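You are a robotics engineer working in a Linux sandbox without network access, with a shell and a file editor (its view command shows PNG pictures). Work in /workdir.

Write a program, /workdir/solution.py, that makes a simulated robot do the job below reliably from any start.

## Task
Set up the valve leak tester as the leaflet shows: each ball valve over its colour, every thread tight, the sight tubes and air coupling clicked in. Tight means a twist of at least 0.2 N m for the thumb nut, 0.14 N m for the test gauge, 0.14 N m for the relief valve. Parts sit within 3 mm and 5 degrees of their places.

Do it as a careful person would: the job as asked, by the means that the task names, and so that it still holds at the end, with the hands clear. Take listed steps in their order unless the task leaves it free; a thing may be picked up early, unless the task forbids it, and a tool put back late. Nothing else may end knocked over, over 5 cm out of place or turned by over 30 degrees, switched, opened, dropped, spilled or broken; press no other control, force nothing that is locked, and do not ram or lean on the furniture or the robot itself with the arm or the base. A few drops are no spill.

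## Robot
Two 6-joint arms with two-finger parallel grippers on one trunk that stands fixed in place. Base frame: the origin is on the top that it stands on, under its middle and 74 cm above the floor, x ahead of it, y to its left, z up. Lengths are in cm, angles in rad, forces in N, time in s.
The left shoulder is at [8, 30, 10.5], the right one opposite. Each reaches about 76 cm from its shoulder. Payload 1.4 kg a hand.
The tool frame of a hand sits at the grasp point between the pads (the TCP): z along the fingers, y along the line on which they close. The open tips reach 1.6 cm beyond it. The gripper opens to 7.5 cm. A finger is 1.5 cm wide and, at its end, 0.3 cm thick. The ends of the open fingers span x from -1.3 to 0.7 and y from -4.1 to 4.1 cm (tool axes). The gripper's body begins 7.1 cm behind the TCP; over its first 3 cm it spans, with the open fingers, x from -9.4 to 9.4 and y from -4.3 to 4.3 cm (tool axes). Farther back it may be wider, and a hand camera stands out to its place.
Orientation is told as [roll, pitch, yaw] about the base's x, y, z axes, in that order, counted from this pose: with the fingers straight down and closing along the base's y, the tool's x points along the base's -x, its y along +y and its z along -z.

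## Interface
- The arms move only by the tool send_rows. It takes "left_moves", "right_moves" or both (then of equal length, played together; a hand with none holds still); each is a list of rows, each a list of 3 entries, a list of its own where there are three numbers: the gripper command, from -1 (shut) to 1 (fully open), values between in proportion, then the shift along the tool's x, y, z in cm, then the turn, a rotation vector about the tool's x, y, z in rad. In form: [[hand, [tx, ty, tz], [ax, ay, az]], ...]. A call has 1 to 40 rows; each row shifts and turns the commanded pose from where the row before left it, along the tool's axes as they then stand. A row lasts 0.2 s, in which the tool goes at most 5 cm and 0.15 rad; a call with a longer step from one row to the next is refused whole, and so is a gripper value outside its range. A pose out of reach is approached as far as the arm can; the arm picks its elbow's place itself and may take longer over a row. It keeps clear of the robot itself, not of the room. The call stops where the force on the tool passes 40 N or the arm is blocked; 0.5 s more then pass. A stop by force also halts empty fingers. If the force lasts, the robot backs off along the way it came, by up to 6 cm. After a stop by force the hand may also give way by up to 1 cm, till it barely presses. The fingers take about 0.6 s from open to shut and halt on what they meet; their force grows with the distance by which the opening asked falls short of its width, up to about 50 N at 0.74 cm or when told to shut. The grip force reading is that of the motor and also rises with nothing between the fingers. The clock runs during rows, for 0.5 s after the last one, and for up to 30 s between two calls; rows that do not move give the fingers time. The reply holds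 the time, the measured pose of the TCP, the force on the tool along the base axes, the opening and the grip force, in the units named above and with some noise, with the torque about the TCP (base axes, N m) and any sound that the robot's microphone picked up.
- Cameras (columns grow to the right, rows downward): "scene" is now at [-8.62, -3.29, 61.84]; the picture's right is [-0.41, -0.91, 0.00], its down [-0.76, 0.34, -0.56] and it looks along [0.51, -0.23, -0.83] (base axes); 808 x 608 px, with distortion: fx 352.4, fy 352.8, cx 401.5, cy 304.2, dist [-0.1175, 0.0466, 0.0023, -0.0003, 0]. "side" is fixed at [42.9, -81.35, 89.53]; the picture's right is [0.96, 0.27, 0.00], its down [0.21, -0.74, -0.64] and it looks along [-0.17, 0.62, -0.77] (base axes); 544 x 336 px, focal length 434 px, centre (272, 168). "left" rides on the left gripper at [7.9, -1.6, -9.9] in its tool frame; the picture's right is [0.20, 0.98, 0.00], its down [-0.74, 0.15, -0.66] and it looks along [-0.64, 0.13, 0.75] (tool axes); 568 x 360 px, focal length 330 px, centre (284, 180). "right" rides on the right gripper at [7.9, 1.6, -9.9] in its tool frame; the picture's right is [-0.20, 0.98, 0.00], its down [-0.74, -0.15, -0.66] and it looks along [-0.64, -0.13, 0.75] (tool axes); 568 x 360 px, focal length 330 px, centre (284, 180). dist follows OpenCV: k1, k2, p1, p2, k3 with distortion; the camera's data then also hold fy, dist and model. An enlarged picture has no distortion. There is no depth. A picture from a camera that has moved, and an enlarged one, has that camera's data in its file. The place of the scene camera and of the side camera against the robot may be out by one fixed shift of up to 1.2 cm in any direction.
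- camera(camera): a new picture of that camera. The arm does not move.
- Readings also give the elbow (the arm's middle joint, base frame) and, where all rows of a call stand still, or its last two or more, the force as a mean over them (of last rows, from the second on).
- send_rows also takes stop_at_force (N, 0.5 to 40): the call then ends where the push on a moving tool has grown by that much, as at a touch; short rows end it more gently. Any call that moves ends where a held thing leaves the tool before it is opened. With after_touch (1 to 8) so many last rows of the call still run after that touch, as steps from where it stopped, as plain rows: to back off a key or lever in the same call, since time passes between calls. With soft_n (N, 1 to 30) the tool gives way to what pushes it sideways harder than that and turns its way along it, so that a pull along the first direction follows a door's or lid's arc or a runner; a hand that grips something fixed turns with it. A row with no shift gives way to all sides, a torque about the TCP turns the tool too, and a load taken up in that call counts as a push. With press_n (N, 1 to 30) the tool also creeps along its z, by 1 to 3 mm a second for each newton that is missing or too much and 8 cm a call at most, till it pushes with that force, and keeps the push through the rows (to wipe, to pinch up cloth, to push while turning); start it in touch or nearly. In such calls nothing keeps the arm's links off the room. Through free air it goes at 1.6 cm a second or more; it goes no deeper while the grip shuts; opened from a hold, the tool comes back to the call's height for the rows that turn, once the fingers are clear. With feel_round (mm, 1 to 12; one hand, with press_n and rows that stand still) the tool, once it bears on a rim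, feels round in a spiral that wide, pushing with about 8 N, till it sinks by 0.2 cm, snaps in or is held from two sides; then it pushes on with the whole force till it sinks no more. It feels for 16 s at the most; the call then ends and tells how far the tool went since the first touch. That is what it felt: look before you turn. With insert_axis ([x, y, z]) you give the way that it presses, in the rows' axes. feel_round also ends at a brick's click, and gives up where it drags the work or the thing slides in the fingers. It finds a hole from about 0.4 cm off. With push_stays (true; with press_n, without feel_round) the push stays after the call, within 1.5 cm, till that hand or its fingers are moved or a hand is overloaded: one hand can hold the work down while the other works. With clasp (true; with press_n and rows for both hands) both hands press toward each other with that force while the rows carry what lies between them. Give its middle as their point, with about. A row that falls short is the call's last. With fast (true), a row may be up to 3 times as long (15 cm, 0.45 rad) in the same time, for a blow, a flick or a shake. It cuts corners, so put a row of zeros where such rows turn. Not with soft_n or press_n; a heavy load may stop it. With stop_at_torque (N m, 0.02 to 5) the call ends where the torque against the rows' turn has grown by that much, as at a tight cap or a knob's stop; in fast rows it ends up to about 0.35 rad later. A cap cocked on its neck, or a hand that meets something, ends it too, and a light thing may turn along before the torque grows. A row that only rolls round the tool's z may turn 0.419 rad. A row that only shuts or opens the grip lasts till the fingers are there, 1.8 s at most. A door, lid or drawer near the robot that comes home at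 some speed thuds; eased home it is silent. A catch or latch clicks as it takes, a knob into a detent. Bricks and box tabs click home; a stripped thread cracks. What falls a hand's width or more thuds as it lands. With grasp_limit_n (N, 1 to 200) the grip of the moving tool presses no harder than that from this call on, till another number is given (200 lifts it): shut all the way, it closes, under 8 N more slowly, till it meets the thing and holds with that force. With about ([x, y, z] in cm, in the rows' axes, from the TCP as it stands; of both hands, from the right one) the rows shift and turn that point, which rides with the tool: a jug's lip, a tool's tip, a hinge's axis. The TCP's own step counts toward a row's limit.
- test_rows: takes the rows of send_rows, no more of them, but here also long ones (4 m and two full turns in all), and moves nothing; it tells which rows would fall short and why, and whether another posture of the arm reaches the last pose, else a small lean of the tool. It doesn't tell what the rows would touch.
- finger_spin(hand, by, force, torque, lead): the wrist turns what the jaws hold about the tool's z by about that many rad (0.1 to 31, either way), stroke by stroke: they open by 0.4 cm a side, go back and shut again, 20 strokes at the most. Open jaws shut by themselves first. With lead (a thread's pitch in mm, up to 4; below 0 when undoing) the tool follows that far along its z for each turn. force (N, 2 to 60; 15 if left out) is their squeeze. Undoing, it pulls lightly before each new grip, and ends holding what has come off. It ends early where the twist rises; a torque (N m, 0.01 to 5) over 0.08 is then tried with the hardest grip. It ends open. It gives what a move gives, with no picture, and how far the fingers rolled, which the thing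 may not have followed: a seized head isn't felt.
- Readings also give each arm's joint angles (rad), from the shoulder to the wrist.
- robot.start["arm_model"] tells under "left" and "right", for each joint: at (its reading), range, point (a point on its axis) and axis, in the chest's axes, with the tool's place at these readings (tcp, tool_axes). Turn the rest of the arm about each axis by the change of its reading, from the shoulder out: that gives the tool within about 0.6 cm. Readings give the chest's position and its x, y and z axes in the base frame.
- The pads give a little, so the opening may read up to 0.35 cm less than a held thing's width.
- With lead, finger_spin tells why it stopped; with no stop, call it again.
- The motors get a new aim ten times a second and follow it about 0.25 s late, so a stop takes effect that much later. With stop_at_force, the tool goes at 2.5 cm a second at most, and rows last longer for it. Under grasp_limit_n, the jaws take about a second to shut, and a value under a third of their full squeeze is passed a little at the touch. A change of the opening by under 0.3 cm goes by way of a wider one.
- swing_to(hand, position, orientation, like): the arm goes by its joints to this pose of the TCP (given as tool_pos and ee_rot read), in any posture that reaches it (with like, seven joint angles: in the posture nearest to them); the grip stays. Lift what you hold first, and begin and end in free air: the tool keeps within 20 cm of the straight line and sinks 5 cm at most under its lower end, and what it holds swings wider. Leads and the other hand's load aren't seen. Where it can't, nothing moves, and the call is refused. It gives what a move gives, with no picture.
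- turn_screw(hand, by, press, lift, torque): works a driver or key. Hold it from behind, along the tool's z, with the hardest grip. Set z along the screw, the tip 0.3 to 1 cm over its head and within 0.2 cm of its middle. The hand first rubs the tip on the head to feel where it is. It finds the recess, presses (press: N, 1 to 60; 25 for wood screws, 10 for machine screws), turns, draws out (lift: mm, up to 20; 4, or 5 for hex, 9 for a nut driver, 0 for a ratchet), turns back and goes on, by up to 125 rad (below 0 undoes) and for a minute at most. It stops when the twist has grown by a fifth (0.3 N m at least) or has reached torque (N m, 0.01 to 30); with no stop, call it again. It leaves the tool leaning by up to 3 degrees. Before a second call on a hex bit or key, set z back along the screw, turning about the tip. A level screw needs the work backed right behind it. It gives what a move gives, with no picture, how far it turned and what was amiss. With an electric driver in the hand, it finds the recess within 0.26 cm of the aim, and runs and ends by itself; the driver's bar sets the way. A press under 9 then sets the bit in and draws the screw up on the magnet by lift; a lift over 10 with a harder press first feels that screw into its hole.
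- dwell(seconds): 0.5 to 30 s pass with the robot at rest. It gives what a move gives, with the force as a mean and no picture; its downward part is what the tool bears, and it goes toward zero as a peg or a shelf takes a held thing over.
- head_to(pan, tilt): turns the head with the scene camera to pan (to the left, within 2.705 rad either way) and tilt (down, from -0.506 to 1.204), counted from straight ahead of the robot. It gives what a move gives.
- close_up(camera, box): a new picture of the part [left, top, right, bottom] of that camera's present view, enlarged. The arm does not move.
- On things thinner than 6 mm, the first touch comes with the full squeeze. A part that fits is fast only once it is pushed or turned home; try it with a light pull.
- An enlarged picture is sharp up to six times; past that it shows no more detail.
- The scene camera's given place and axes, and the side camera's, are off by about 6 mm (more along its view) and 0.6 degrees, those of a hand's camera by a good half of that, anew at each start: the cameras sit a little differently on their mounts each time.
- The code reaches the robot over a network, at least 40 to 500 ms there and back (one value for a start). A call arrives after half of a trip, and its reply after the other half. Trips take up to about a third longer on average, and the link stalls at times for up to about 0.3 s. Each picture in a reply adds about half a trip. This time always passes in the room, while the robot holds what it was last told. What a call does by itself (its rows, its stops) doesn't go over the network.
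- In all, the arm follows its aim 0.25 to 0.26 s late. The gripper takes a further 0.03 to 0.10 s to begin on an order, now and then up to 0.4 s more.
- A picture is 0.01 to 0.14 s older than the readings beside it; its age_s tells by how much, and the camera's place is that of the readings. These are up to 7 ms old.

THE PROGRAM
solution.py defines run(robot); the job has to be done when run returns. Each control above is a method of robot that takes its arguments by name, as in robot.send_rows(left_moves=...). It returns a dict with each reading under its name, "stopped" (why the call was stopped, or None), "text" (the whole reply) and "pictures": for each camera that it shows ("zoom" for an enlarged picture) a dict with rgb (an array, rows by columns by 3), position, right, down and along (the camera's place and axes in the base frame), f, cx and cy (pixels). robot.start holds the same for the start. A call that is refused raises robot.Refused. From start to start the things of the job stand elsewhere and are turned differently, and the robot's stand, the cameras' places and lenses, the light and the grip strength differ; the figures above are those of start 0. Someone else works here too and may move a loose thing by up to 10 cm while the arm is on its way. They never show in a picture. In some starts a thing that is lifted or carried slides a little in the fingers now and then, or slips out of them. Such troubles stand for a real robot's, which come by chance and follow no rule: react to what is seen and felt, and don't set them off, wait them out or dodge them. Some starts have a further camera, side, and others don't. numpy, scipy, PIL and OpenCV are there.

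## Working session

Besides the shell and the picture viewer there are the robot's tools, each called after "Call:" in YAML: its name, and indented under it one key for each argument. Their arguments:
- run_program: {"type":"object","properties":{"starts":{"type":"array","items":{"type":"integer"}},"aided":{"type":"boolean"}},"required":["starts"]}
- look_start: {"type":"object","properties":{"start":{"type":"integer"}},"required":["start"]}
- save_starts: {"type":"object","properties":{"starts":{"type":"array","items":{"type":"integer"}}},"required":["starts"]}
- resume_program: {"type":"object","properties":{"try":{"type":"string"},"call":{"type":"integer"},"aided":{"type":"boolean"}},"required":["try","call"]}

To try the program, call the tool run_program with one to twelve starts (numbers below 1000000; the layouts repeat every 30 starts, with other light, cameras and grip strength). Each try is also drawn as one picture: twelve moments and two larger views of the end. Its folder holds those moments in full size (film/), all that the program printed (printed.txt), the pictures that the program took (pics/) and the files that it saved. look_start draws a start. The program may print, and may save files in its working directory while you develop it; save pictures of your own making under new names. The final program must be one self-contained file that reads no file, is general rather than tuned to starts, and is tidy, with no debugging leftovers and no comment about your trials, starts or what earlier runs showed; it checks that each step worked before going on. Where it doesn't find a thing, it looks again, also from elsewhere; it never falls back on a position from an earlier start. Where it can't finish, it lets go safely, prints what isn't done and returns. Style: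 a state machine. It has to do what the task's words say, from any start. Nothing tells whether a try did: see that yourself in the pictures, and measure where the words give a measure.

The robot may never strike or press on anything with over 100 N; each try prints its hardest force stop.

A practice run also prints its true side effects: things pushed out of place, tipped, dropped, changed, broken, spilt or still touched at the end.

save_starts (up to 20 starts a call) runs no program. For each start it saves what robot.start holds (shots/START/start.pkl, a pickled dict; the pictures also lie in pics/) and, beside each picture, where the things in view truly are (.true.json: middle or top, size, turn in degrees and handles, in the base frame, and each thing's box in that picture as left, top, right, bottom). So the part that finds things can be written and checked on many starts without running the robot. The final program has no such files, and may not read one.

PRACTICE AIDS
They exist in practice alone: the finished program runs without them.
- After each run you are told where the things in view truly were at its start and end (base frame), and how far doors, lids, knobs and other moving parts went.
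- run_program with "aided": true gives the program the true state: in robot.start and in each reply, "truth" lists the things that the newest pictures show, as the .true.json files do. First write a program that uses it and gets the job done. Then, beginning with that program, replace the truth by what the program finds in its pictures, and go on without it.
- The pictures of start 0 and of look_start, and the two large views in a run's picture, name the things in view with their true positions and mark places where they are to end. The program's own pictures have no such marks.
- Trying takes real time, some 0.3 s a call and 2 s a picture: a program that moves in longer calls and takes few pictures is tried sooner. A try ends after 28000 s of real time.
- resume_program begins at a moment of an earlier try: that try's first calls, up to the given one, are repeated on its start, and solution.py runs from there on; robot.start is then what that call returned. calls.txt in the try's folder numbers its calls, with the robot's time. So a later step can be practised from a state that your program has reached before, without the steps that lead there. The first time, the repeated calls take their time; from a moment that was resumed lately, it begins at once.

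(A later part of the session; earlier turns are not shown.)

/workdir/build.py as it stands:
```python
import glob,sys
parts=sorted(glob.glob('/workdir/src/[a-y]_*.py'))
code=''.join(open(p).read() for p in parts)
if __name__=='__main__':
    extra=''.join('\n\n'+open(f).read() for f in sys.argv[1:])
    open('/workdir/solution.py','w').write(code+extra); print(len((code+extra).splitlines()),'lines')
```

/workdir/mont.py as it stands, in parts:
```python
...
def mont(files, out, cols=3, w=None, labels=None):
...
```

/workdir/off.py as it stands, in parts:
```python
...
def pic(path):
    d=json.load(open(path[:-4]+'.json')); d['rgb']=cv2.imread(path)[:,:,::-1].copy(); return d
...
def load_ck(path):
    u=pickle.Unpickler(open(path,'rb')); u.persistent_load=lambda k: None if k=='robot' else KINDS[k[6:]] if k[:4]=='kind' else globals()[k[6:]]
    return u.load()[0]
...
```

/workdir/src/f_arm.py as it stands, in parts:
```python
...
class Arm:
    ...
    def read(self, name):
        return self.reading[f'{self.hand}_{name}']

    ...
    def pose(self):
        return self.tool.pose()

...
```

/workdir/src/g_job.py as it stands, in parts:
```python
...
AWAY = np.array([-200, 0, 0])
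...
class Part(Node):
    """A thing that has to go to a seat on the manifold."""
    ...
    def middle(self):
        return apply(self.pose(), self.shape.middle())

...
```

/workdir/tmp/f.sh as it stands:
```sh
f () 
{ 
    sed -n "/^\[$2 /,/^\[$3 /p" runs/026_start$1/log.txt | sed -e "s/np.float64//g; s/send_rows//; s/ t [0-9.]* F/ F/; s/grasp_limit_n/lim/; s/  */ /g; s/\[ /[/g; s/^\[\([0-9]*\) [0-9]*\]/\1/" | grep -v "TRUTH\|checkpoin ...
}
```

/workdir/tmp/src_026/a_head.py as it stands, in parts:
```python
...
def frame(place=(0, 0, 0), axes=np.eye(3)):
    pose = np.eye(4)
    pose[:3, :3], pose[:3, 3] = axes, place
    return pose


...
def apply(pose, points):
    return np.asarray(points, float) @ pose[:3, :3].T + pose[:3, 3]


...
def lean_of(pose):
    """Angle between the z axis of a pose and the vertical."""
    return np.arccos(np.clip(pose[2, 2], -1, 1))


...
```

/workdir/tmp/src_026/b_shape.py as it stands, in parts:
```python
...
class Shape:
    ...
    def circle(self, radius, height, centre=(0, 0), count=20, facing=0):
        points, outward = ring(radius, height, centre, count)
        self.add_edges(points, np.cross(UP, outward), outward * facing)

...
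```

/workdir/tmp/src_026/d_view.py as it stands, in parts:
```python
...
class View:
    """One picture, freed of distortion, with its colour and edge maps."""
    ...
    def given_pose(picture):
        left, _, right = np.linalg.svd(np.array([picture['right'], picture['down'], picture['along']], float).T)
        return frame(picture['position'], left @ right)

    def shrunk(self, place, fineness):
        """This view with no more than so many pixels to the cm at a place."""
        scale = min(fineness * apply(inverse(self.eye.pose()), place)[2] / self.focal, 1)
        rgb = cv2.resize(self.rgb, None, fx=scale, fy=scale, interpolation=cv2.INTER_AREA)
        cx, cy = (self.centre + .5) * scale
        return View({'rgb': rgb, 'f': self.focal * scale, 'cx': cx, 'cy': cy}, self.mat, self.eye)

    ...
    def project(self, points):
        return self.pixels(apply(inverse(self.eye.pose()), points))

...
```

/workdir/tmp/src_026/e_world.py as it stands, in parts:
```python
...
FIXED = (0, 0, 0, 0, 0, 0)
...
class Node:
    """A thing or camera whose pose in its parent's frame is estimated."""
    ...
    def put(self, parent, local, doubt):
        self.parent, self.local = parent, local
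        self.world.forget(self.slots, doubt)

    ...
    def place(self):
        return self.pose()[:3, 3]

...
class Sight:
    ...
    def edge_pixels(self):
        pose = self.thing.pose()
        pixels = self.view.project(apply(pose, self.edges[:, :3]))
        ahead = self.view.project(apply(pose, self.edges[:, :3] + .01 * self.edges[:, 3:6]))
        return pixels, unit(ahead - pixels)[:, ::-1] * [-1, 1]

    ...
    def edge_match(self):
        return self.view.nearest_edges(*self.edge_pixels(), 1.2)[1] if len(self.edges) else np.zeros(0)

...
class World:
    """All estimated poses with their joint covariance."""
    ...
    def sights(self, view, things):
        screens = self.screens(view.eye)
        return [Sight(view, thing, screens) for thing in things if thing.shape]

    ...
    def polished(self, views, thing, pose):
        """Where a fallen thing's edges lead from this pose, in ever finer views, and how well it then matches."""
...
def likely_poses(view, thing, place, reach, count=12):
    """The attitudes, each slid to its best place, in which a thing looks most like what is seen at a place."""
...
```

```bash
cd /workdir && . tmp/f.sh; grep -n "RECOGNISE\|FORCED\|SETBACK\|SKIP" runs/026_start22/log.txt | sed 's/np.float64//g' | cut -c1-260 | head -70
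```

```text
74:[34 60] FORCED DROP ball valve 1 16 17
77:[35 66] SETBACK Setback('the arm was stopped on its way') ['carry:1945', 'travel:1601', 'go:1124']
91:[42 74] RECOGNISE valve [24.6 45.7  4. ] [(0.86, 119, [24.6, 45.6, 4.2]), (0.86, 119, [24.6, 45.6, 4.2]), (0.85, 119, [24.6, 45.6, 4.2]), (0.68, 110, [24.9, 46.1, 3.3])] 1s
96:[45 81] RECOGNISE valve [24.6 45.6  4.2] [(0.88, 118, [24.6, 45.6, 4.2]), (0.88, 118, [24.6, 45.6, 4.2]), (0.87, 118, [24.6, 45.6, 4.2]), (0.86, 118, [24.6, 45.6, 4.2])] 1s
100:[48 89] RECOGNISE valve [24.6 45.6  4.2] [(0.83, 120, [24.6, 45.6, 4.3]), (0.82, 120, [24.5, 45.6, 4.3]), (0.78, 113, [24.5, 45.6, 4.4]), (0.77, 113, [24.5, 45.6, 4.5])] 2s
141:[68 145] RECOGNISE valve [31.5 -0.2  1.2] [(0.81, 62, [31.6, 0.0, 1.4]), (0.78, 62, [31.6, 0.0, 1.4]), (0.67, 118, [31.5, -0.1, 1.5]), (0.65, 119, [31.5, -0.1, 1.4])] 2s
145:[71 153] RECOGNISE valve [31.6  0.   1.4] [(0.87, 61, [31.6, 0.1, 1.4]), (0.87, 61, [31.6, 0.0, 1.4]), (0.86, 61, [31.6, 0.1, 1.4]), (0.86, 61, [31.6, 0.1, 1.4])] 2s
780:[322 668] SETBACK Setback('the nut does not go in') ['insert:1968']
1207:[536 1156] FORCED DROP relief valve 6 16
1210:[537 1162] SETBACK Setback('the arm was stopped on its way') ['carry:1945', 'travel:1601', 'go:1124']
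1224:[544 1169] RECOGNISE relief valve [37.5 14.7  2.5] [(0.83, 1, [36.5, 15.0, 2.8]), (0.81, 1, [36.5, 15.1, 2.9]), (0.67, 123, [36.0, 15.3, 4.0]), (0.52, 39, [36.6, 15.1, 4.0])] 2s
1229:[547 1175] RECOGNISE relief valve [36.5 15.   2.8] [(0.81, 1, [36.6, 15.0, 2.7]), (0.81, 1, [36.6, 15.0, 2.7]), (0.8, 1, [36.6, 14.9, 2.7]), (0.73, 1, [36.6, 15.0, 2.7])] 2s
1233:[550 1183] RECOGNISE relief valve [36.6 15.   2.7] [(0.75, 4, [36.6, 15.0, 2.5]), (0.74, 4, [36.6, 15.0, 2.5]), (0.68, 23, [36.7, 14.0, 2.6]), (0.61, 35, [36.7, 14.7, 3.6])] 3s
1386:[624 1353] FORCED DROP air coupling 15 18
1389:[625 1359] SETBACK Setback('the arm was stopped on its way') ['carry:1945', 'travel:1601', 'go:1124']
1403:[632 1366] RECOGNISE coupling [30.7 28.2  3.5] [(0.45, 99, [31.7, 27.0, 3.1]), (0.41, 89, [30.9, 26.4, 5.4]), (0.39, 151, [31.5, 27.5, 4.0]), (0.39, 90, [31.1, 26.6, 4.6])] 2s
1405:[634 1366] RECOGNISE coupling [31.  28.5  3.5] [(0.54, 81, [32.1, 27.4, 2.7]), (0.52, 129, [30.6, 26.7, 5.1]), (0.51, 87, [32.4, 27.6, 2.7]), (0.51, 135, [30.2, 26.7, 5.4])] 2s
1409:[637 1377] RECOGNISE coupling [30.4 28.5  3.5] [(0.65, 98, [31.7, 27.1, 3.9]), (0.65, 97, [31.7, 27.1, 3.8]), (0.61, 85, [31.8, 27.2, 3.6]), (0.53, 80, [31.8, 27.3, 3.3])] 2s
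1414:[640 1382] RECOGNISE coupling [31.7 27.1  3.9] [(0.6, 93, [31.7, 27.1, 3.6]), (0.53, 92, [31.9, 27.5, 3.3]), (0.48, 135, [31.1, 27.0, 4.8]), (0.43, 73, [31.7, 27.5, 3.3])] 2s
1418:[643 1391] RECOGNISE coupling [31.7 27.1  3.6] [(0.67, 85, [31.8, 27.0, 3.4]), (0.64, 87, [31.8, 27.1, 3.5]), (0.63, 86, [31.8, 27.1, 3.6]), (0.58, 123, [31.8, 27.3, 4.3])] 1s
1457:[661 1427] RECOGNISE coupling [31.  -0.6  0.8] [(0.57, 88, [31.1, -0.7, 0.7]), (0.57, 88, [31.1, -0.7, 0.7]), (0.49, 148, [30.4, -0.7, 2.0]), (0.47, 123, [31.3, -0.7, 0.2])] 1s
1461:[664 1434] RECOGNISE coupling [31.1 -0.7  0.7] [(0.57, 88, [30.9, -0.7, 0.7]), (0.54, 100, [30.9, -0.7, 0.9]), (0.51, 134, [30.6, -1.5, 0.6]), (0.5, 72, [30.7, -1.2, -0.1])] 2s
1465:[667 1441] RECOGNISE coupling [30.9 -0.7  0.7] [(0.52, 82, [31.1, -1.0, 0.4]), (0.47, 115, [30.7, -0.5, 1.3]), (0.47, 82, [30.3, 0.4, 2.3]), (0.47, 123, [31.1, -1.4, -0.6])] 1s
1466:[667 1441] SETBACK Setback('it is not clear how the coupling lies') ['study:2131']
1479:[673 1450] RECOGNISE coupling [29.7 -1.7  1. ] [(0.64, 86, [31.0, -0.6, 0.8]), (0.64, 86, [31.0, -0.6, 0.8]), (0.52, 91, [31.2, -0.8, 0.8]), (0.44, 85, [29.5, -0.3, 2.6])] 2s
1484:[676 1455] RECOGNISE coupling [31.  -0.6  0.8] [(0.58, 88, [31.1, -0.7, 0.6]), (0.52, 87, [31.2, -0.7, 0.5]), (0.44, 125, [31.1, -0.7, 0.7]), (0.43, 157, [30.3, -1.6, 0.1])] 1s
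1488:[679 1463] RECOGNISE coupling [31.1 -0.7  0.6] [(0.58, 87, [31.0, -0.6, 0.8]), (0.5, 96, [31.1, -0.1, 1.8]), (0.5, 72, [30.8, -1.2, -0.1]), (0.49, 138, [30.5, -0.5, 2.0])] 2s
1492:[682 1470] RECOGNISE coupling [31.  -0.6  0.8] [(0.55, 81, [31.1, -1.0, 0.4]), (0.53, 141, [30.0, -1.0, 0.7]), (0.47, 85, [31.2, -1.1, 0.1]), (0.46, 83, [30.9, -0.8, 0.1])] 2s
1496:[685 1478] RECOGNISE coupling [31.  -0.8  0.2] [(0.47, 75, [30.9, -1.4, -0.4]), (0.47, 76, [30.9, -1.4, -0.3]), (0.46, 94, [30.7, -0.9, 0.2]), (0.45, 73, [30.7, -1.2, -0.5])] 1s
1497:[685 1478] SETBACK Setback('it is not clear how the coupling lies') ['study:2131']
1510:[691 1489] RECOGNISE coupling [30.  -1.7  1. ] [(0.54, 87, [31.3, -1.0, 0.3]), (0.53, 89, [30.6, -0.1, 1.6]), (0.49, 135, [30.6, -0.9, 0.3]), (0.43, 134, [30.1, -0.2, 1.2])] 1s
1511:[692 1489] RECOGNISE coupling [20.1 -1.4  1. ] [(0.48, 137, [19.2, 0.7, 2.5]), (0.47, 146, [19.5, -1.3, -0.9]), (0.46, 140, [19.1, 0.0, 1.5]), (0.43, 147, [18.9, 1.2, 2.9])] 1s
1513:[694 1489] RECOGNISE coupling [29.1 -1.4  1. ] [(-0.01, 77, [30.4, -0.6, 1.7]), (-0.01, 82, [29.1, -0.1, 3.7]), (-0.01, 85, [30.4, -0.4, 1.7]), (-0.01, 103, [30.5, -0.6, 1.8])] 1s
1517:[697 1499] RECOGNISE coupling [29.7 -1.4  1. ] [(0.6, 142, [29.8, -0.5, 2.1]), (0.6, 90, [31.0, -0.6, 0.8]), (0.53, 85, [31.0, -0.5, 0.6]), (0.51, 94, [28.2, 0.1, 4.3])] 2s
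1522:[700 1504] RECOGNISE coupling [29.8 -0.5  2.1] [(0.52, 90, [31.1, -0.7, 0.7]), (0.44, 86, [30.8, -0.4, 0.7]), (0.43, 131, [30.9, -0.8, 1.3]), (0.42, 154, [30.6, -0.9, 1.7])] 2s
1526:[703 1513] RECOGNISE coupling [31.1 -0.7  0.7] [(0.54, 102, [30.9, -0.6, 0.8]), (0.52, 93, [30.8, -0.9, 0.2]), (0.52, 114, [31.0, 0.0, 2.2]), (0.5, 72, [30.8, -1.2, -0.3])] 2s
1527:[703 1513] SETBACK Setback('it is not clear how the coupling lies') ['study:2131']
1540:[709 1522] RECOGNISE coupling [29.2 -1.1  1. ] [(0.5, 85, [31.0, -1.0, 0.1]), (0.48, 102, [30.6, 0.1, 1.3]), (0.43, 128, [30.5, -1.2, 0.2]), (0.38, 127, [30.2, -0.1, 1.7])] 1s
1542:[711 1522] RECOGNISE coupling [29.8 -1.4  1. ] [(0.45, 86, [30.4, -0.3, 1.4]), (0.43, 110, [31.2, -0.3, 1.0]), (0.43, 93, [31.0, -0.7, 1.1]), (0.39, 139, [30.5, -0.5, 1.2])] 2s
1546:[714 1530] RECOGNISE coupling [29.5 -1.4  1. ] [(0.55, 94, [31.0, -0.6, 0.7]), (0.53, 84, [30.8, -0.3, 1.2]), (0.45, 87, [30.6, -0.0, 1.6]), (0.41, 121, [30.2, 0.3, 2.4])] 1s
1548:[716 1530] RECOGNISE coupling [29.5 -1.4  1. ] [(0.71, 91, [29.2, -0.2, 3.6]), (0.71, 90, [30.4, -0.4, 1.8]), (0.7, 89, [30.4, -0.4, 1.6]), (0.69, 91, [29.2, -0.2, 3.7])] 2s
1553:[719 1539] RECOGNISE coupling [29.2 -0.2  3.6] [(0.6, 88, [31.0, -0.6, 0.7]), (0.45, 159, [30.4, -1.0, 2.2]), (0.43, 170, [28.6, -1.8, 5.5]), (0.38, 171, [30.0, -1.2, 2.3])] 1s
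1557:[722 1548] RECOGNISE coupling [31.1 -0.6  0.6] [(0.55, 88, [30.9, -0.7, 0.6]), (0.51, 144, [30.5, -0.9, 1.1]), (0.47, 85, [31.1, -0.2, 1.6]), (0.47, 133, [30.6, -0.4, 2.1])] 1s
1562:[726 1555] RECOGNISE coupling [30.9 -0.7  0.6] [(0.51, 81, [31.1, -1.0, 0.3]), (0.48, 140, [29.7, 0.3, 2.8]), (0.46, 84, [31.2, -1.1, 0.1]), (0.43, 133, [31.5, -2.2, -0.2])] 2s
1563:[726 1555] SETBACK Setback('it is not clear how the coupling lies') ['study:2131']
1576:[732 1565] RECOGNISE coupling [29.7 -1.6  1. ] [(0.65, 87, [31.0, -0.6, 0.7]), (0.64, 87, [31.1, -0.6, 0.7]), (0.5, 93, [31.3, -0.8, 0.7]), (0.45, 155, [29.8, -0.6, 2.3])] 2s
1581:[735 1570] RECOGNISE coupling [31.  -0.6  0.7] [(0.58, 88, [31.1, -0.7, 0.6]), (0.57, 88, [31.1, -0.7, 0.7]), (0.49, 151, [30.3, -0.8, 2.1]), (0.46, 127, [30.9, -0.7, 1.2])] 2s
1585:[738 1578] RECOGNISE coupling [31.1 -0.7  0.7] [(0.63, 113, [31.0, -0.1, 2.1]), (0.56, 89, [30.9, -0.7, 0.5]), (0.52, 90, [31.1, -0.1, 1.7]), (0.52, 78, [30.8, -1.1, -0.1])] 1s
1589:[741 1585] RECOGNISE coupling [30.9 -0.7  0.5] [(0.51, 81, [31.1, -1.0, 0.3]), (0.48, 84, [31.2, -1.1, 0.1]), (0.46, 114, [30.4, 0.4, 2.3]), (0.44, 90, [30.7, -0.3, 0.8])] 2s
1593:[744 1592] RECOGNISE coupling [30.6  0.3  2.4] [(0.6, 135, [30.8, -0.5, 2.2]), (0.58, 80, [30.6, -1.1, -0.3]), (0.5, 77, [31.1, -0.5, 0.9]), (0.4, 110, [31.0, -0.1, 1.9])] 3s
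1594:[744 1592] SETBACK Setback('it is not clear how the coupling lies') ['study:2131']
1607:[750 1604] RECOGNISE coupling [29.7 -1.3  1. ] [(0.53, 87, [30.9, -0.5, 0.9]), (0.52, 83, [30.7, -0.2, 1.3]), (0.51, 85, [30.7, -0.1, 1.5]), (0.5, 85, [31.1, -1.0, 0.2])] 1s
1609:[752 1604] RECOGNISE coupling [29.7 -1.3  1. ] [(0.68, 113, [31.1, -0.8, 1.9]), (0.67, 90, [30.4, -0.4, 1.7]), (0.67, 90, [30.4, -0.4, 1.6]), (0.66, 91, [29.3, -0.2, 3.5])] 1s
1614:[755 1614] RECOGNISE coupling [31.1 -0.8  1.9] [(0.57, 90, [31.1, -0.6, 0.6]), (0.5, 152, [30.5, -0.8, 1.7]), (0.47, 86, [30.9, -0.4, 0.5]), (0.47, 86, [30.9, -0.4, 0.5])] 2s
1618:[758 1622] RECOGNISE coupling [30.9 -0.4  0.5] [(0.56, 103, [30.9, -0.7, 0.9]), (0.51, 145, [30.7, -0.4, 2.0]), (0.5, 73, [30.8, -1.2, -0.1]), (0.49, 86, [30.9, -0.6, 0.7])] 2s
1623:[762 1631] RECOGNISE coupling [30.9 -0.6  0.7] [(0.54, 81, [31.0, -1.0, 0.3]), (0.49, 84, [31.2, -1.2, -0.1]), (0.45, 88, [30.9, -0.7, 0.3]), (0.44, 135, [29.9, 0.1, 1.8])] 2s
1624:[762 1631] SETBACK Setback('it is not clear how the coupling lies') ['study:2131']
1637:[768 1642] RECOGNISE coupling [29.3 -0.9  1. ] [(0.5, 95, [31.3, -1.9, -1.1]), (0.45, 126, [29.9, 0.9, 2.6]), (0.45, 123, [30.4, -1.1, 0.1]), (0.28, 90, [31.0, -1.3, -0.8])] 2s
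1639:[770 1642] RECOGNISE coupling [29.6 -1.5  1. ] [(0.5, 88, [30.5, -0.4, 1.4]), (0.49, 93, [29.0, -0.2, 4.1]), (0.49, 85, [29.1, -0.1, 3.4]), (0.41, 128, [30.4, -0.3, 1.5])] 2s
1643:[773 1650] RECOGNISE coupling [29.6 -1.5  1. ] [(0.51, 83, [30.7, -0.2, 1.3]), (0.5, 83, [30.7, -0.1, 1.4]), (0.5, 86, [30.9, -0.4, 1.0]), (0.46, 88, [30.7, -0.0, 1.5])] 2s
1645:[775 1650] RECOGNISE coupling [29.6 -1.5  1. ] [(0.67, 91, [30.5, -0.4, 1.6]), (0.67, 90, [30.5, -0.4, 1.5]), (0.66, 92, [29.4, -0.2, 3.3]), (0.66, 112, [31.2, -0.7, 1.8])] 2s
1650:[778 1661] RECOGNISE coupling [30.5 -0.4  1.6] [(0.55, 90, [31.1, -0.6, 0.6]), (0.5, 85, [30.9, -0.4, 0.5]), (0.5, 86, [30.9, -0.4, 0.5]), (0.46, 109, [30.9, -0.7, 0.7])] 2s
1654:[781 1670] RECOGNISE coupling [30.9 -0.4  0.5] [(0.52, 135, [30.7, -0.4, 2.3]), (0.49, 73, [30.8, -1.2, -0.2]), (0.45, 75, [31.2, -0.1, 1.7]), (0.45, 134, [30.6, -0.5, 1.9])] 1s
1655:[781 1670] SETBACK Setback('it is not clear how the coupling lies') ['study:2131']
1668:[787 1682] RECOGNISE coupling [29.7 -1.4  1. ] [(0.62, 86, [31.1, -0.6, 0.7]), (0.59, 89, [31.1, -0.6, 0.6]), (0.51, 91, [31.2, -0.8, 0.7]), (0.44, 143, [30.7, -0.7, 1.3])] 2s
1673:[790 1687] RECOGNISE coupling [31.1 -0.6  0.7] [(0.57, 85, [31.1, -0.6, 0.5]), (0.56, 88, [31.1, -0.6, 0.7]), (0.56, 88, [31.0, -0.6, 0.9]), (0.48, 90, [31.2, -0.7, 0.5])] 1s
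1677:[793 1694] RECOGNISE coupling [31.1 -0.6  0.7] [(0.58, 103, [31.2, 0.1, 2.3]), (0.54, 79, [30.8, -1.2, -0.2]), (0.5, 83, [30.9, -0.8, 0.3]), (0.5, 141, [30.6, -0.2, 2.7])] 2s
1681:[796 1702] RECOGNISE coupling [31.1 -0.6  0.7] [(0.54, 131, [30.7, -1.3, -0.3]), (0.51, 82, [31.1, -1.0, 0.3]), (0.5, 139, [30.3, -1.1, 0.2]), (0.5, 106, [31.4, -1.3, -0.8])] 2s
1682:[796 1702] SETBACK Setback('it is not clear how the coupling lies') ['study:2131']
1695:[802 1712] RECOGNISE coupling [29.5 -1.5  1. ] [(0.48, 86, [30.8, -0.5, 0.9]), (0.48, 83, [30.6, -0.3, 1.3]), (0.48, 82, [30.6, -0.2, 1.4]), (0.44, 87, [30.8, -0.5, 1.1])] 2s
```

```bash
cd /workdir && cat mont.py; python3 - <<'EOF'
from mont import mont
import cv2, numpy as np, glob
d='runs/026_start22/'
ims=[]
for n in (637,643,661,664,667,673,676,679):
    a=cv2.imread(d+f'pics/{n:03d}_zoom.png'); b=cv2.imread(d+f'r{n:04d}.jpg')
    h,w=a.shape[:2]; a=a[h//2-100:h//2+100,w//2-100:w//2+100]; a=cv2.resize(a,(400,400),interpolation=cv2.INTER_CUBIC)
    ims.append(a)
cv2.imwrite('tmp/m.png',np.vstack([np.hstack(ims[:4]),np.hstack(ims[4:])]))
EOF
```

```text
import cv2, numpy as np, sys
def mont(files, out, cols=3, w=None, labels=None):
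    ims=[cv2.imread(f) if isinstance(f,str) else f for f in files]
    if w: ims=[cv2.resize(i,(w,int(i.shape[0]*w/i.shape[1])),interpolation=cv2.INTER_AREA if w<i.shape[1] else cv2.INTER_CUBIC) for i in ims]
    H=max(i.shape[0] for i in ims); W=max(i.shape[1] for i in ims)
    rows=(len(ims)+cols-1)//cols
    o=np.zeros((rows*H,cols*W,3),np.uint8)
    for k,i in enumerate(ims):
        i=i.copy()
        if i.ndim==2: i=cv2.cvtColor(i,cv2.COLOR_GRAY2BGR)
        l=labels[k] if labels else (files[k][-22:] if isinstance(files[k],str) else str(k))
        cv2.putText(i,str(l),(3,14),0,0.45,(0,255,255),1)
        o[k//cols*H:k//cols*H+i.shape[0],k%cols*W:k%cols*W+i.shape[1]]=i
    cv2.imwrite(out,o)
if __name__=='__main__':
    mont(sys.argv[4:],sys.argv[1],int(sys.argv[2]),int(sys.argv[3]))[ WARN:0@0.011] global loadsave.cpp:275 findDecoder imread_('runs/026_start22/pics/637_zoom.png'): can't open/read file: check file path/integrity
Traceback (most recent call last):
  File "<stdin>", line 7, in <module>
AttributeError: 'NoneType' object has no attribute 'shape'
```

View /workdir/tmp/m.png

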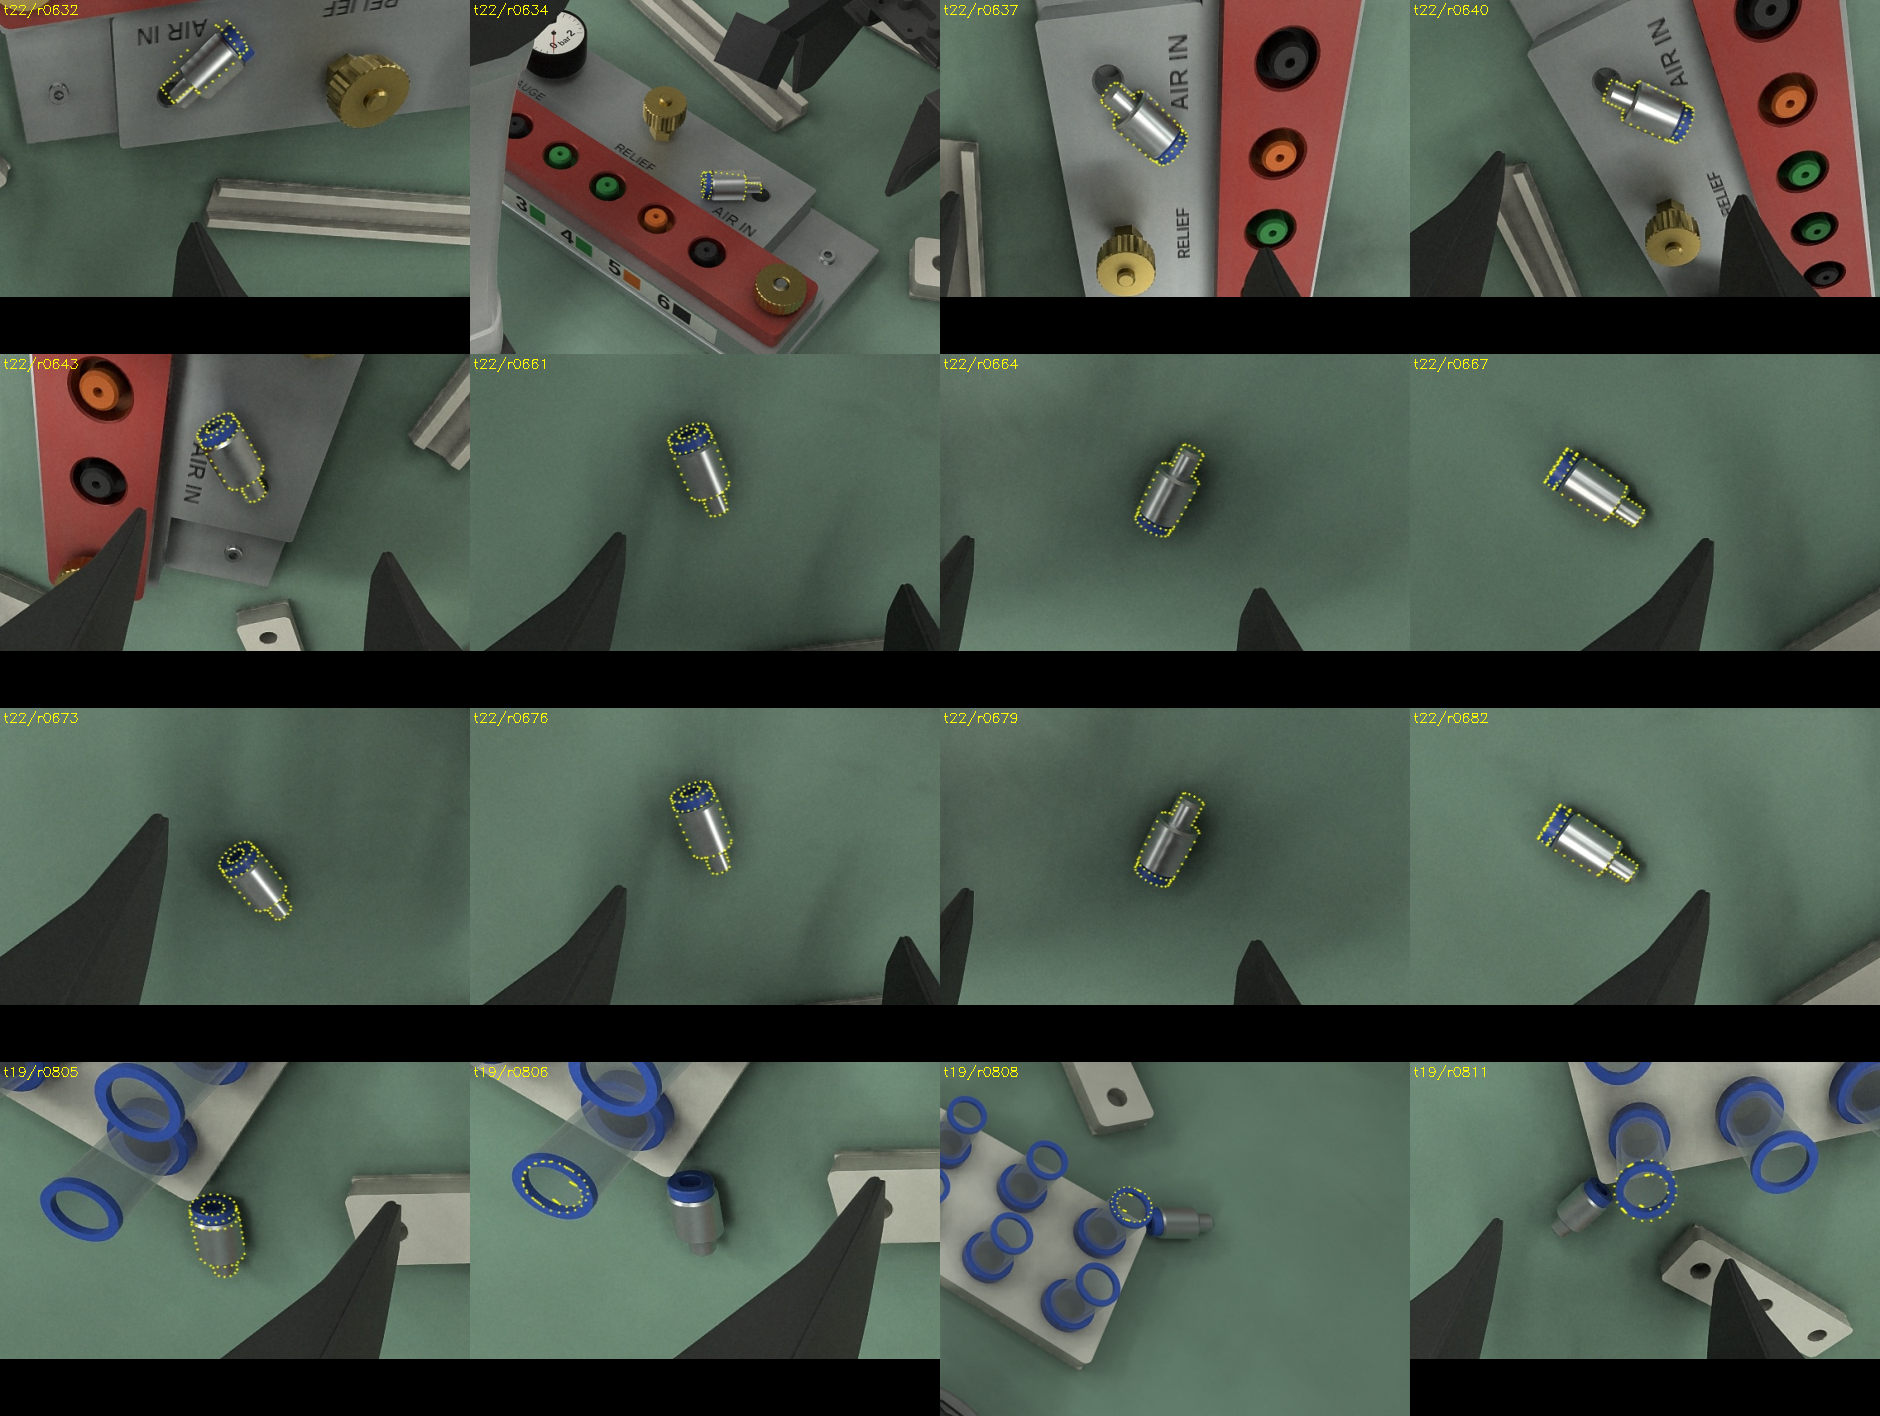

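```bash
cd /workdir && ls runs/026_start22/pics/*zoom.png | xargs -n1 basename | tr '\n' ' '; sed -n '630,690p' runs/026_start22/calls.txt | cut -c1-150 | grep -i "close\|zoom" | head -30
```

```text
002_zoom.png 003_zoom.png 004_zoom.png 005_zoom.png 006_zoom.png 008_zoom.png 009_zoom.png 010_zoom.png 015_zoom.png 016_zoom.png 032_zoom.png 051_zoom.png 055_zoom.png 059_zoom.png 085_zoom.png 089_zoom.png 1043_zoom.png 597_zoom.png 600_zoom.png 603_zoom.png 688_zoom.png 690_zoom.png 693_zoom.png 696_zoom.png 699_zoom.png 717_zoom.png 720_zoom.png 723_zoom.png 730_zoom.png 733_zoom.png 736_zoom.png 739_zoom.png 742_zoom.png 748_zoom.png 749_zoom.png 751_zoom.png 754_zoom.png 757_zoom.png 760_zoom.png 766_zoom.png 768_zoom.png 771_zoom.png 773_zoom.png 776_zoom.png 779_zoom.png 783_zoom.png 789_zoom.png 792_zoom.png 795_zoom.png 798_zoom.png 801_zoom.png 807_zoom.png 809_zoom.png 812_zoom.png 815_zoom.png 819_zoom.png 825_zoom.png 827_zoom.png 830_zoom.png 832_zoom.png 835_zoom.png 838_zoom.png 844_zoom.png 847_zoom.png 850_zoom.png 853_zoom.png 859_zoom.png 861_zoom.png 864_zoom.png 867_zoom.png 873_zoom.png 875_zoom.png 878_zoom.png 880_zoom.png 883_zoom.png 886_zoom.png 632 1367.1 s close_up
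634 1370.6 s close_up
637 1378.0 s close_up
640 1383.2 s close_up
643 1391.5 s close_up
661 1427.2 s close_up
664 1434.7 s close_up
667 1441.9 s close_up
673 1451.2 s close_up
676 1455.8 s close_up
679 1463.4 s close_up
682 1470.5 s close_up
685 1478.8 s close_up
```

```bash
cd /workdir && python3 - <<'EOF'
import cv2, numpy as np, glob
d='runs/026_start22/'
ims=[]
for n in (693,699,717,720,723,730,733,742):
    a=cv2.imread(d+f'pics/{n:03d}_zoom.png'); h,w=a.shape[:2]
    hsv=a.astype(int); m=((hsv[...,0]-hsv[...,1])>30)
    ys,xs=np.nonzero(m); cx,cy=int(np.median(xs)),int(np.median(ys)); cx=(cx+w//2)//2; cy=(cy+h//2)//2
    print(a.shape,cx,cy)
    a=a[cy-80:cy+80,cx-80:cx+80]; a=cv2.resize(a,(480,480),interpolation=cv2.INTER_CUBIC)
    ims.append(a)
cv2.imwrite('tmp/m.png',np.vstack([np.hstack(ims[:4]),np.hstack(ims[4:])]))
EOF
cat runs/026_start22/pics/723_zoom.json
```

```text
(360, 568, 3) 283 181
(360, 568, 3) 274 137
(360, 568, 3) 276 143
(360, 568, 3) 268 194
(360, 568, 3) 233 160
(360, 568, 3) 287 185
(360, 568, 3) 277 146
(360, 568, 3) 278 178
{"position": [22.21, 11.06, 20.38], "right": [0.1328, 0.9911, 0.0081], "down": [0.7553, -0.1065, 0.6467], "along": [0.6419, -0.0798, -0.7627], "f": 624.4, "cx": 537.7, "cy": 340.8, "age_s": 0.017}
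```

View /workdir/tmp/m.png

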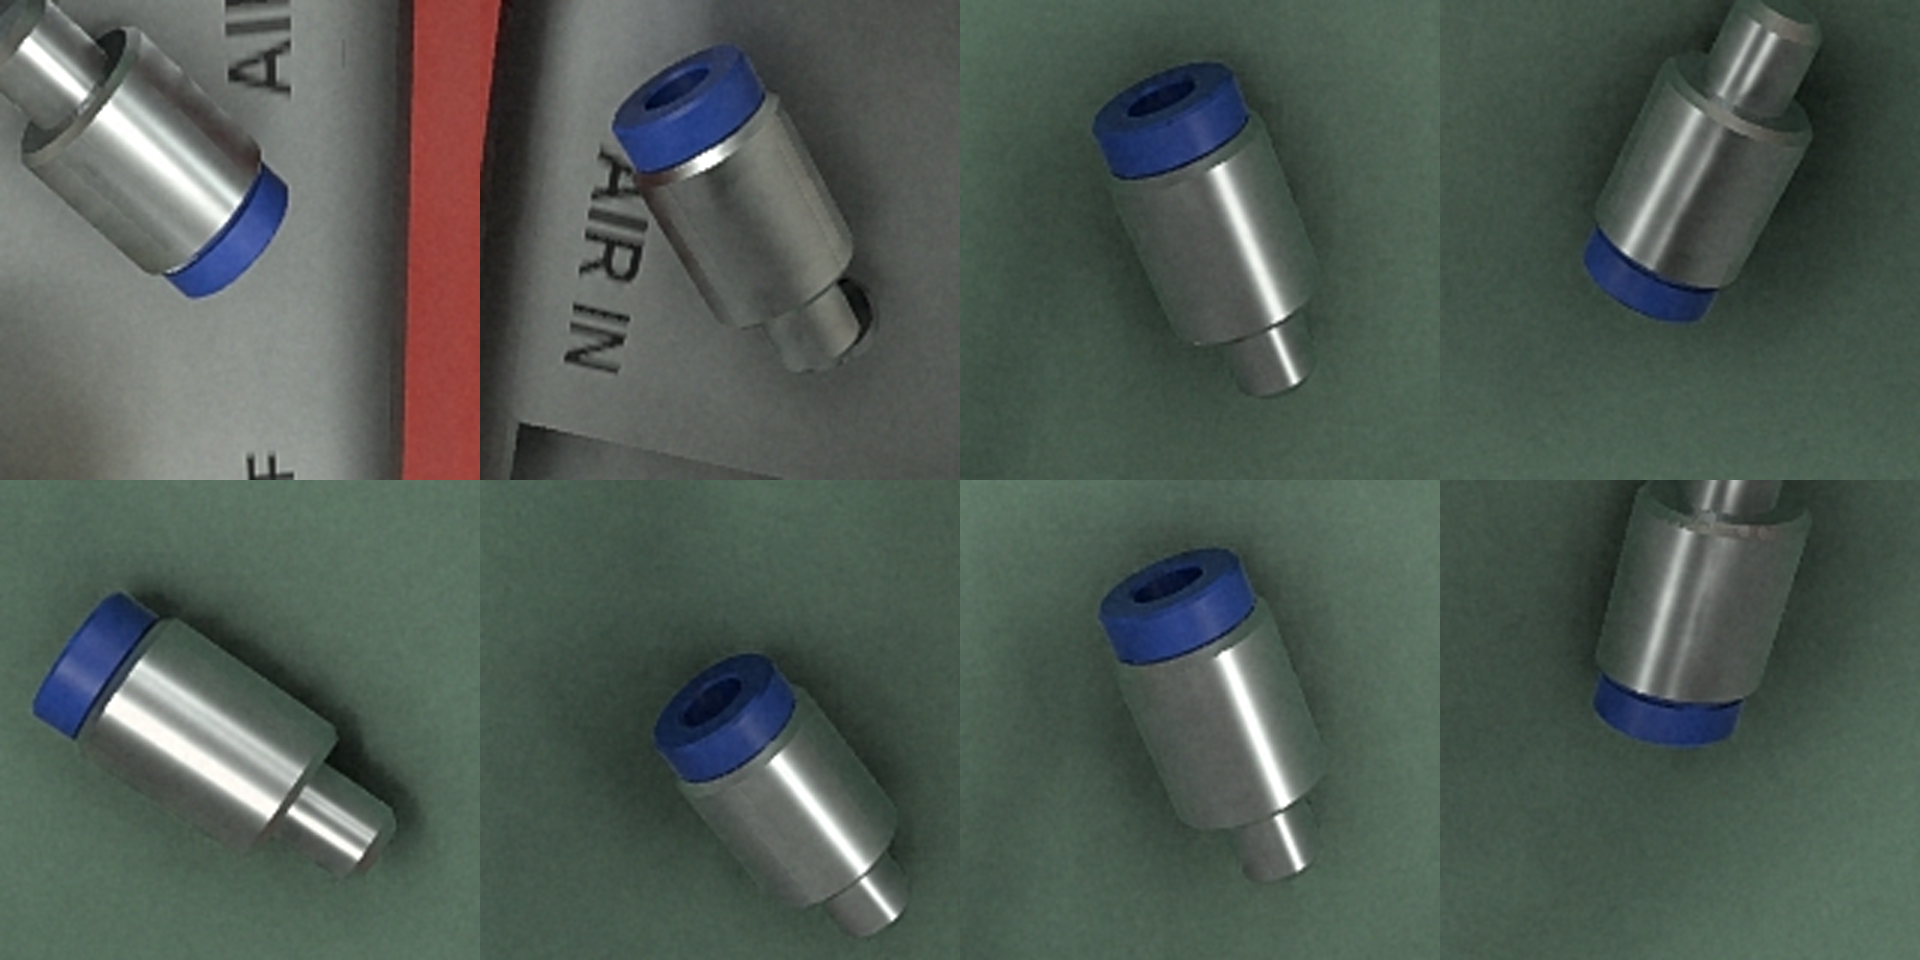

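```bash
cd /workdir && cat > t18.py <<'EOF'
from mont import mont
exec(open('off.py').read())
def setup(run,ck,nos,name):
    job=load_ck(f'/workdir/runs/{run}/{ck}'); mats=job.bench.mats; out=[]
    for n in nos:
        p=pic(f'/workdir/runs/{run}/pics/{n:03d}_zoom.png'); w=World(); eye=Node(w,'eye',None,View.given_pose(p),FIXED)
        v=View(p,mats['scene' if p['position'][2]>50 else job.arm.hand],eye); part=Part(w,name,None,frame(AWAY))
        ray=eye.pose()[:3,:3]@np.r_[(v.size/2-v.centre)/v.focal,1]; out.append((n,w,v,part,ray))
    return out
def recog(w,v,part,place):
    views=[v.shrunk(place,f) for f in (9,17,30)]; reach=1.2+.4*np.ptp(part.shape.bumps[:,2])
    found=[w.polished(views,part,pose) for pose in likely_poses(views[0],part,place,reach)]
    return views[-1],sorted(((m-.008*lean_of(p),p) for m,p in found),key=lambda x:-x[0])
def over(w,v,part,pose,k=4,half=70):
    part.put(None,pose,FIXED); o=cv2.resize(v.rgb[:,:,::-1],None,fx=k,fy=k,interpolation=cv2.INTER_CUBIC); s=w.sights(v,[part])[0]
    for p,m in zip(s.edge_pixels()[0],s.edge_match()): cv2.circle(o,tuple(np.round(((p+.5)*k-.5)*16).astype(int)),26,(0,int(255*m),255),-1,cv2.LINE_AA,4)
    c=(v.project(part.middle())*k).astype(int); o=np.pad(o,((half*k,)*2,(half*k,)*2,(0,0))); return o[c[1]:c[1]+2*half*k,c[0]:c[0]+2*half*k]
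if __name__=='__main__':
    S=setup('026_start22','ck_667_recover.pkl',(693,699,717,720,723,730,733,742),'coupling'); ims=[]; L=[]; keep=[]
    for n,w,v,part,ray in S:
        z=3.6 if n<700 else .85; e=v.eye.place(); place=e+ray*(z-e[2])/ray[2]
        c,f=recog(w,v,part,place); print(n,[(round(m,2),round(np.degrees(lean_of(p))),apply(p,part.shape.middle()).round(1)) for m,p in f[:3]])
        ims.append(over(w,c,part,f[0][1],3,75)); L.append(n); keep.append(f[0][1])
    pickle.dump(keep,open('/workdir/tmp/cpl.pkl','wb'))
    mont(ims,'/workdir/tmp/m.png',4,None,L)
EOF
python3 t18.py
```

```text
693 [(np.float64(0.67), 97, array([30.5, 26.7,  4. ])), (np.float64(0.63), 102, array([30.5, 26.6,  4.3])), (np.float64(0.62), 89, array([30.5, 26.8,  3.7]))]
699 [(np.float64(0.67), 83, array([30.8, 27.1,  3.4])), (np.float64(0.63), 85, array([30.8, 27.1,  3.7])), (np.float64(0.61), 147, array([30.7, 27.7,  4.7]))]
717 [(np.float64(0.57), 87, array([30. ,  0. ,  0.8])), (np.float64(0.56), 88, array([29.9,  0. ,  1. ])), (np.float64(0.49), 149, array([29.3, -0.1,  2.2]))]
720 [(np.float64(0.54), 96, array([30. , -0.3,  0.5])), (np.float64(0.49), 118, array([30.2,  0. ,  1. ])), (np.float64(0.49), 73, array([30. , -0.5,  0.1]))]
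723 [(np.float64(0.52), 82, array([30. , -0.4,  0.4])), (np.float64(0.47), 90, array([30.2, -0.6, -0. ])), (np.float64(0.42), 116, array([29.3,  0.9,  2.3]))]
730 [(np.float64(0.63), 86, array([29.8,  0.2,  0.7])), (np.float64(0.63), 85, array([29.8,  0.2,  0.5])), (np.float64(0.44), 152, array([27.6, -0.8,  2.3]))]
733 [(np.float64(0.56), 87, array([30.1, -0. ,  0.8])), (np.float64(0.55), 88, array([30. , -0. ,  0.9])), (np.float64(0.52), 87, array([30.2, -0.1,  0.6]))]
742 [(np.float64(0.54), 115, array([30.2,  0.6,  2.1])), (np.float64(0.48), 72, array([29.7, -1.1, -1.3])), (np.float64(0.47), 128, array([29.6, -1.1, -0.2]))]
```

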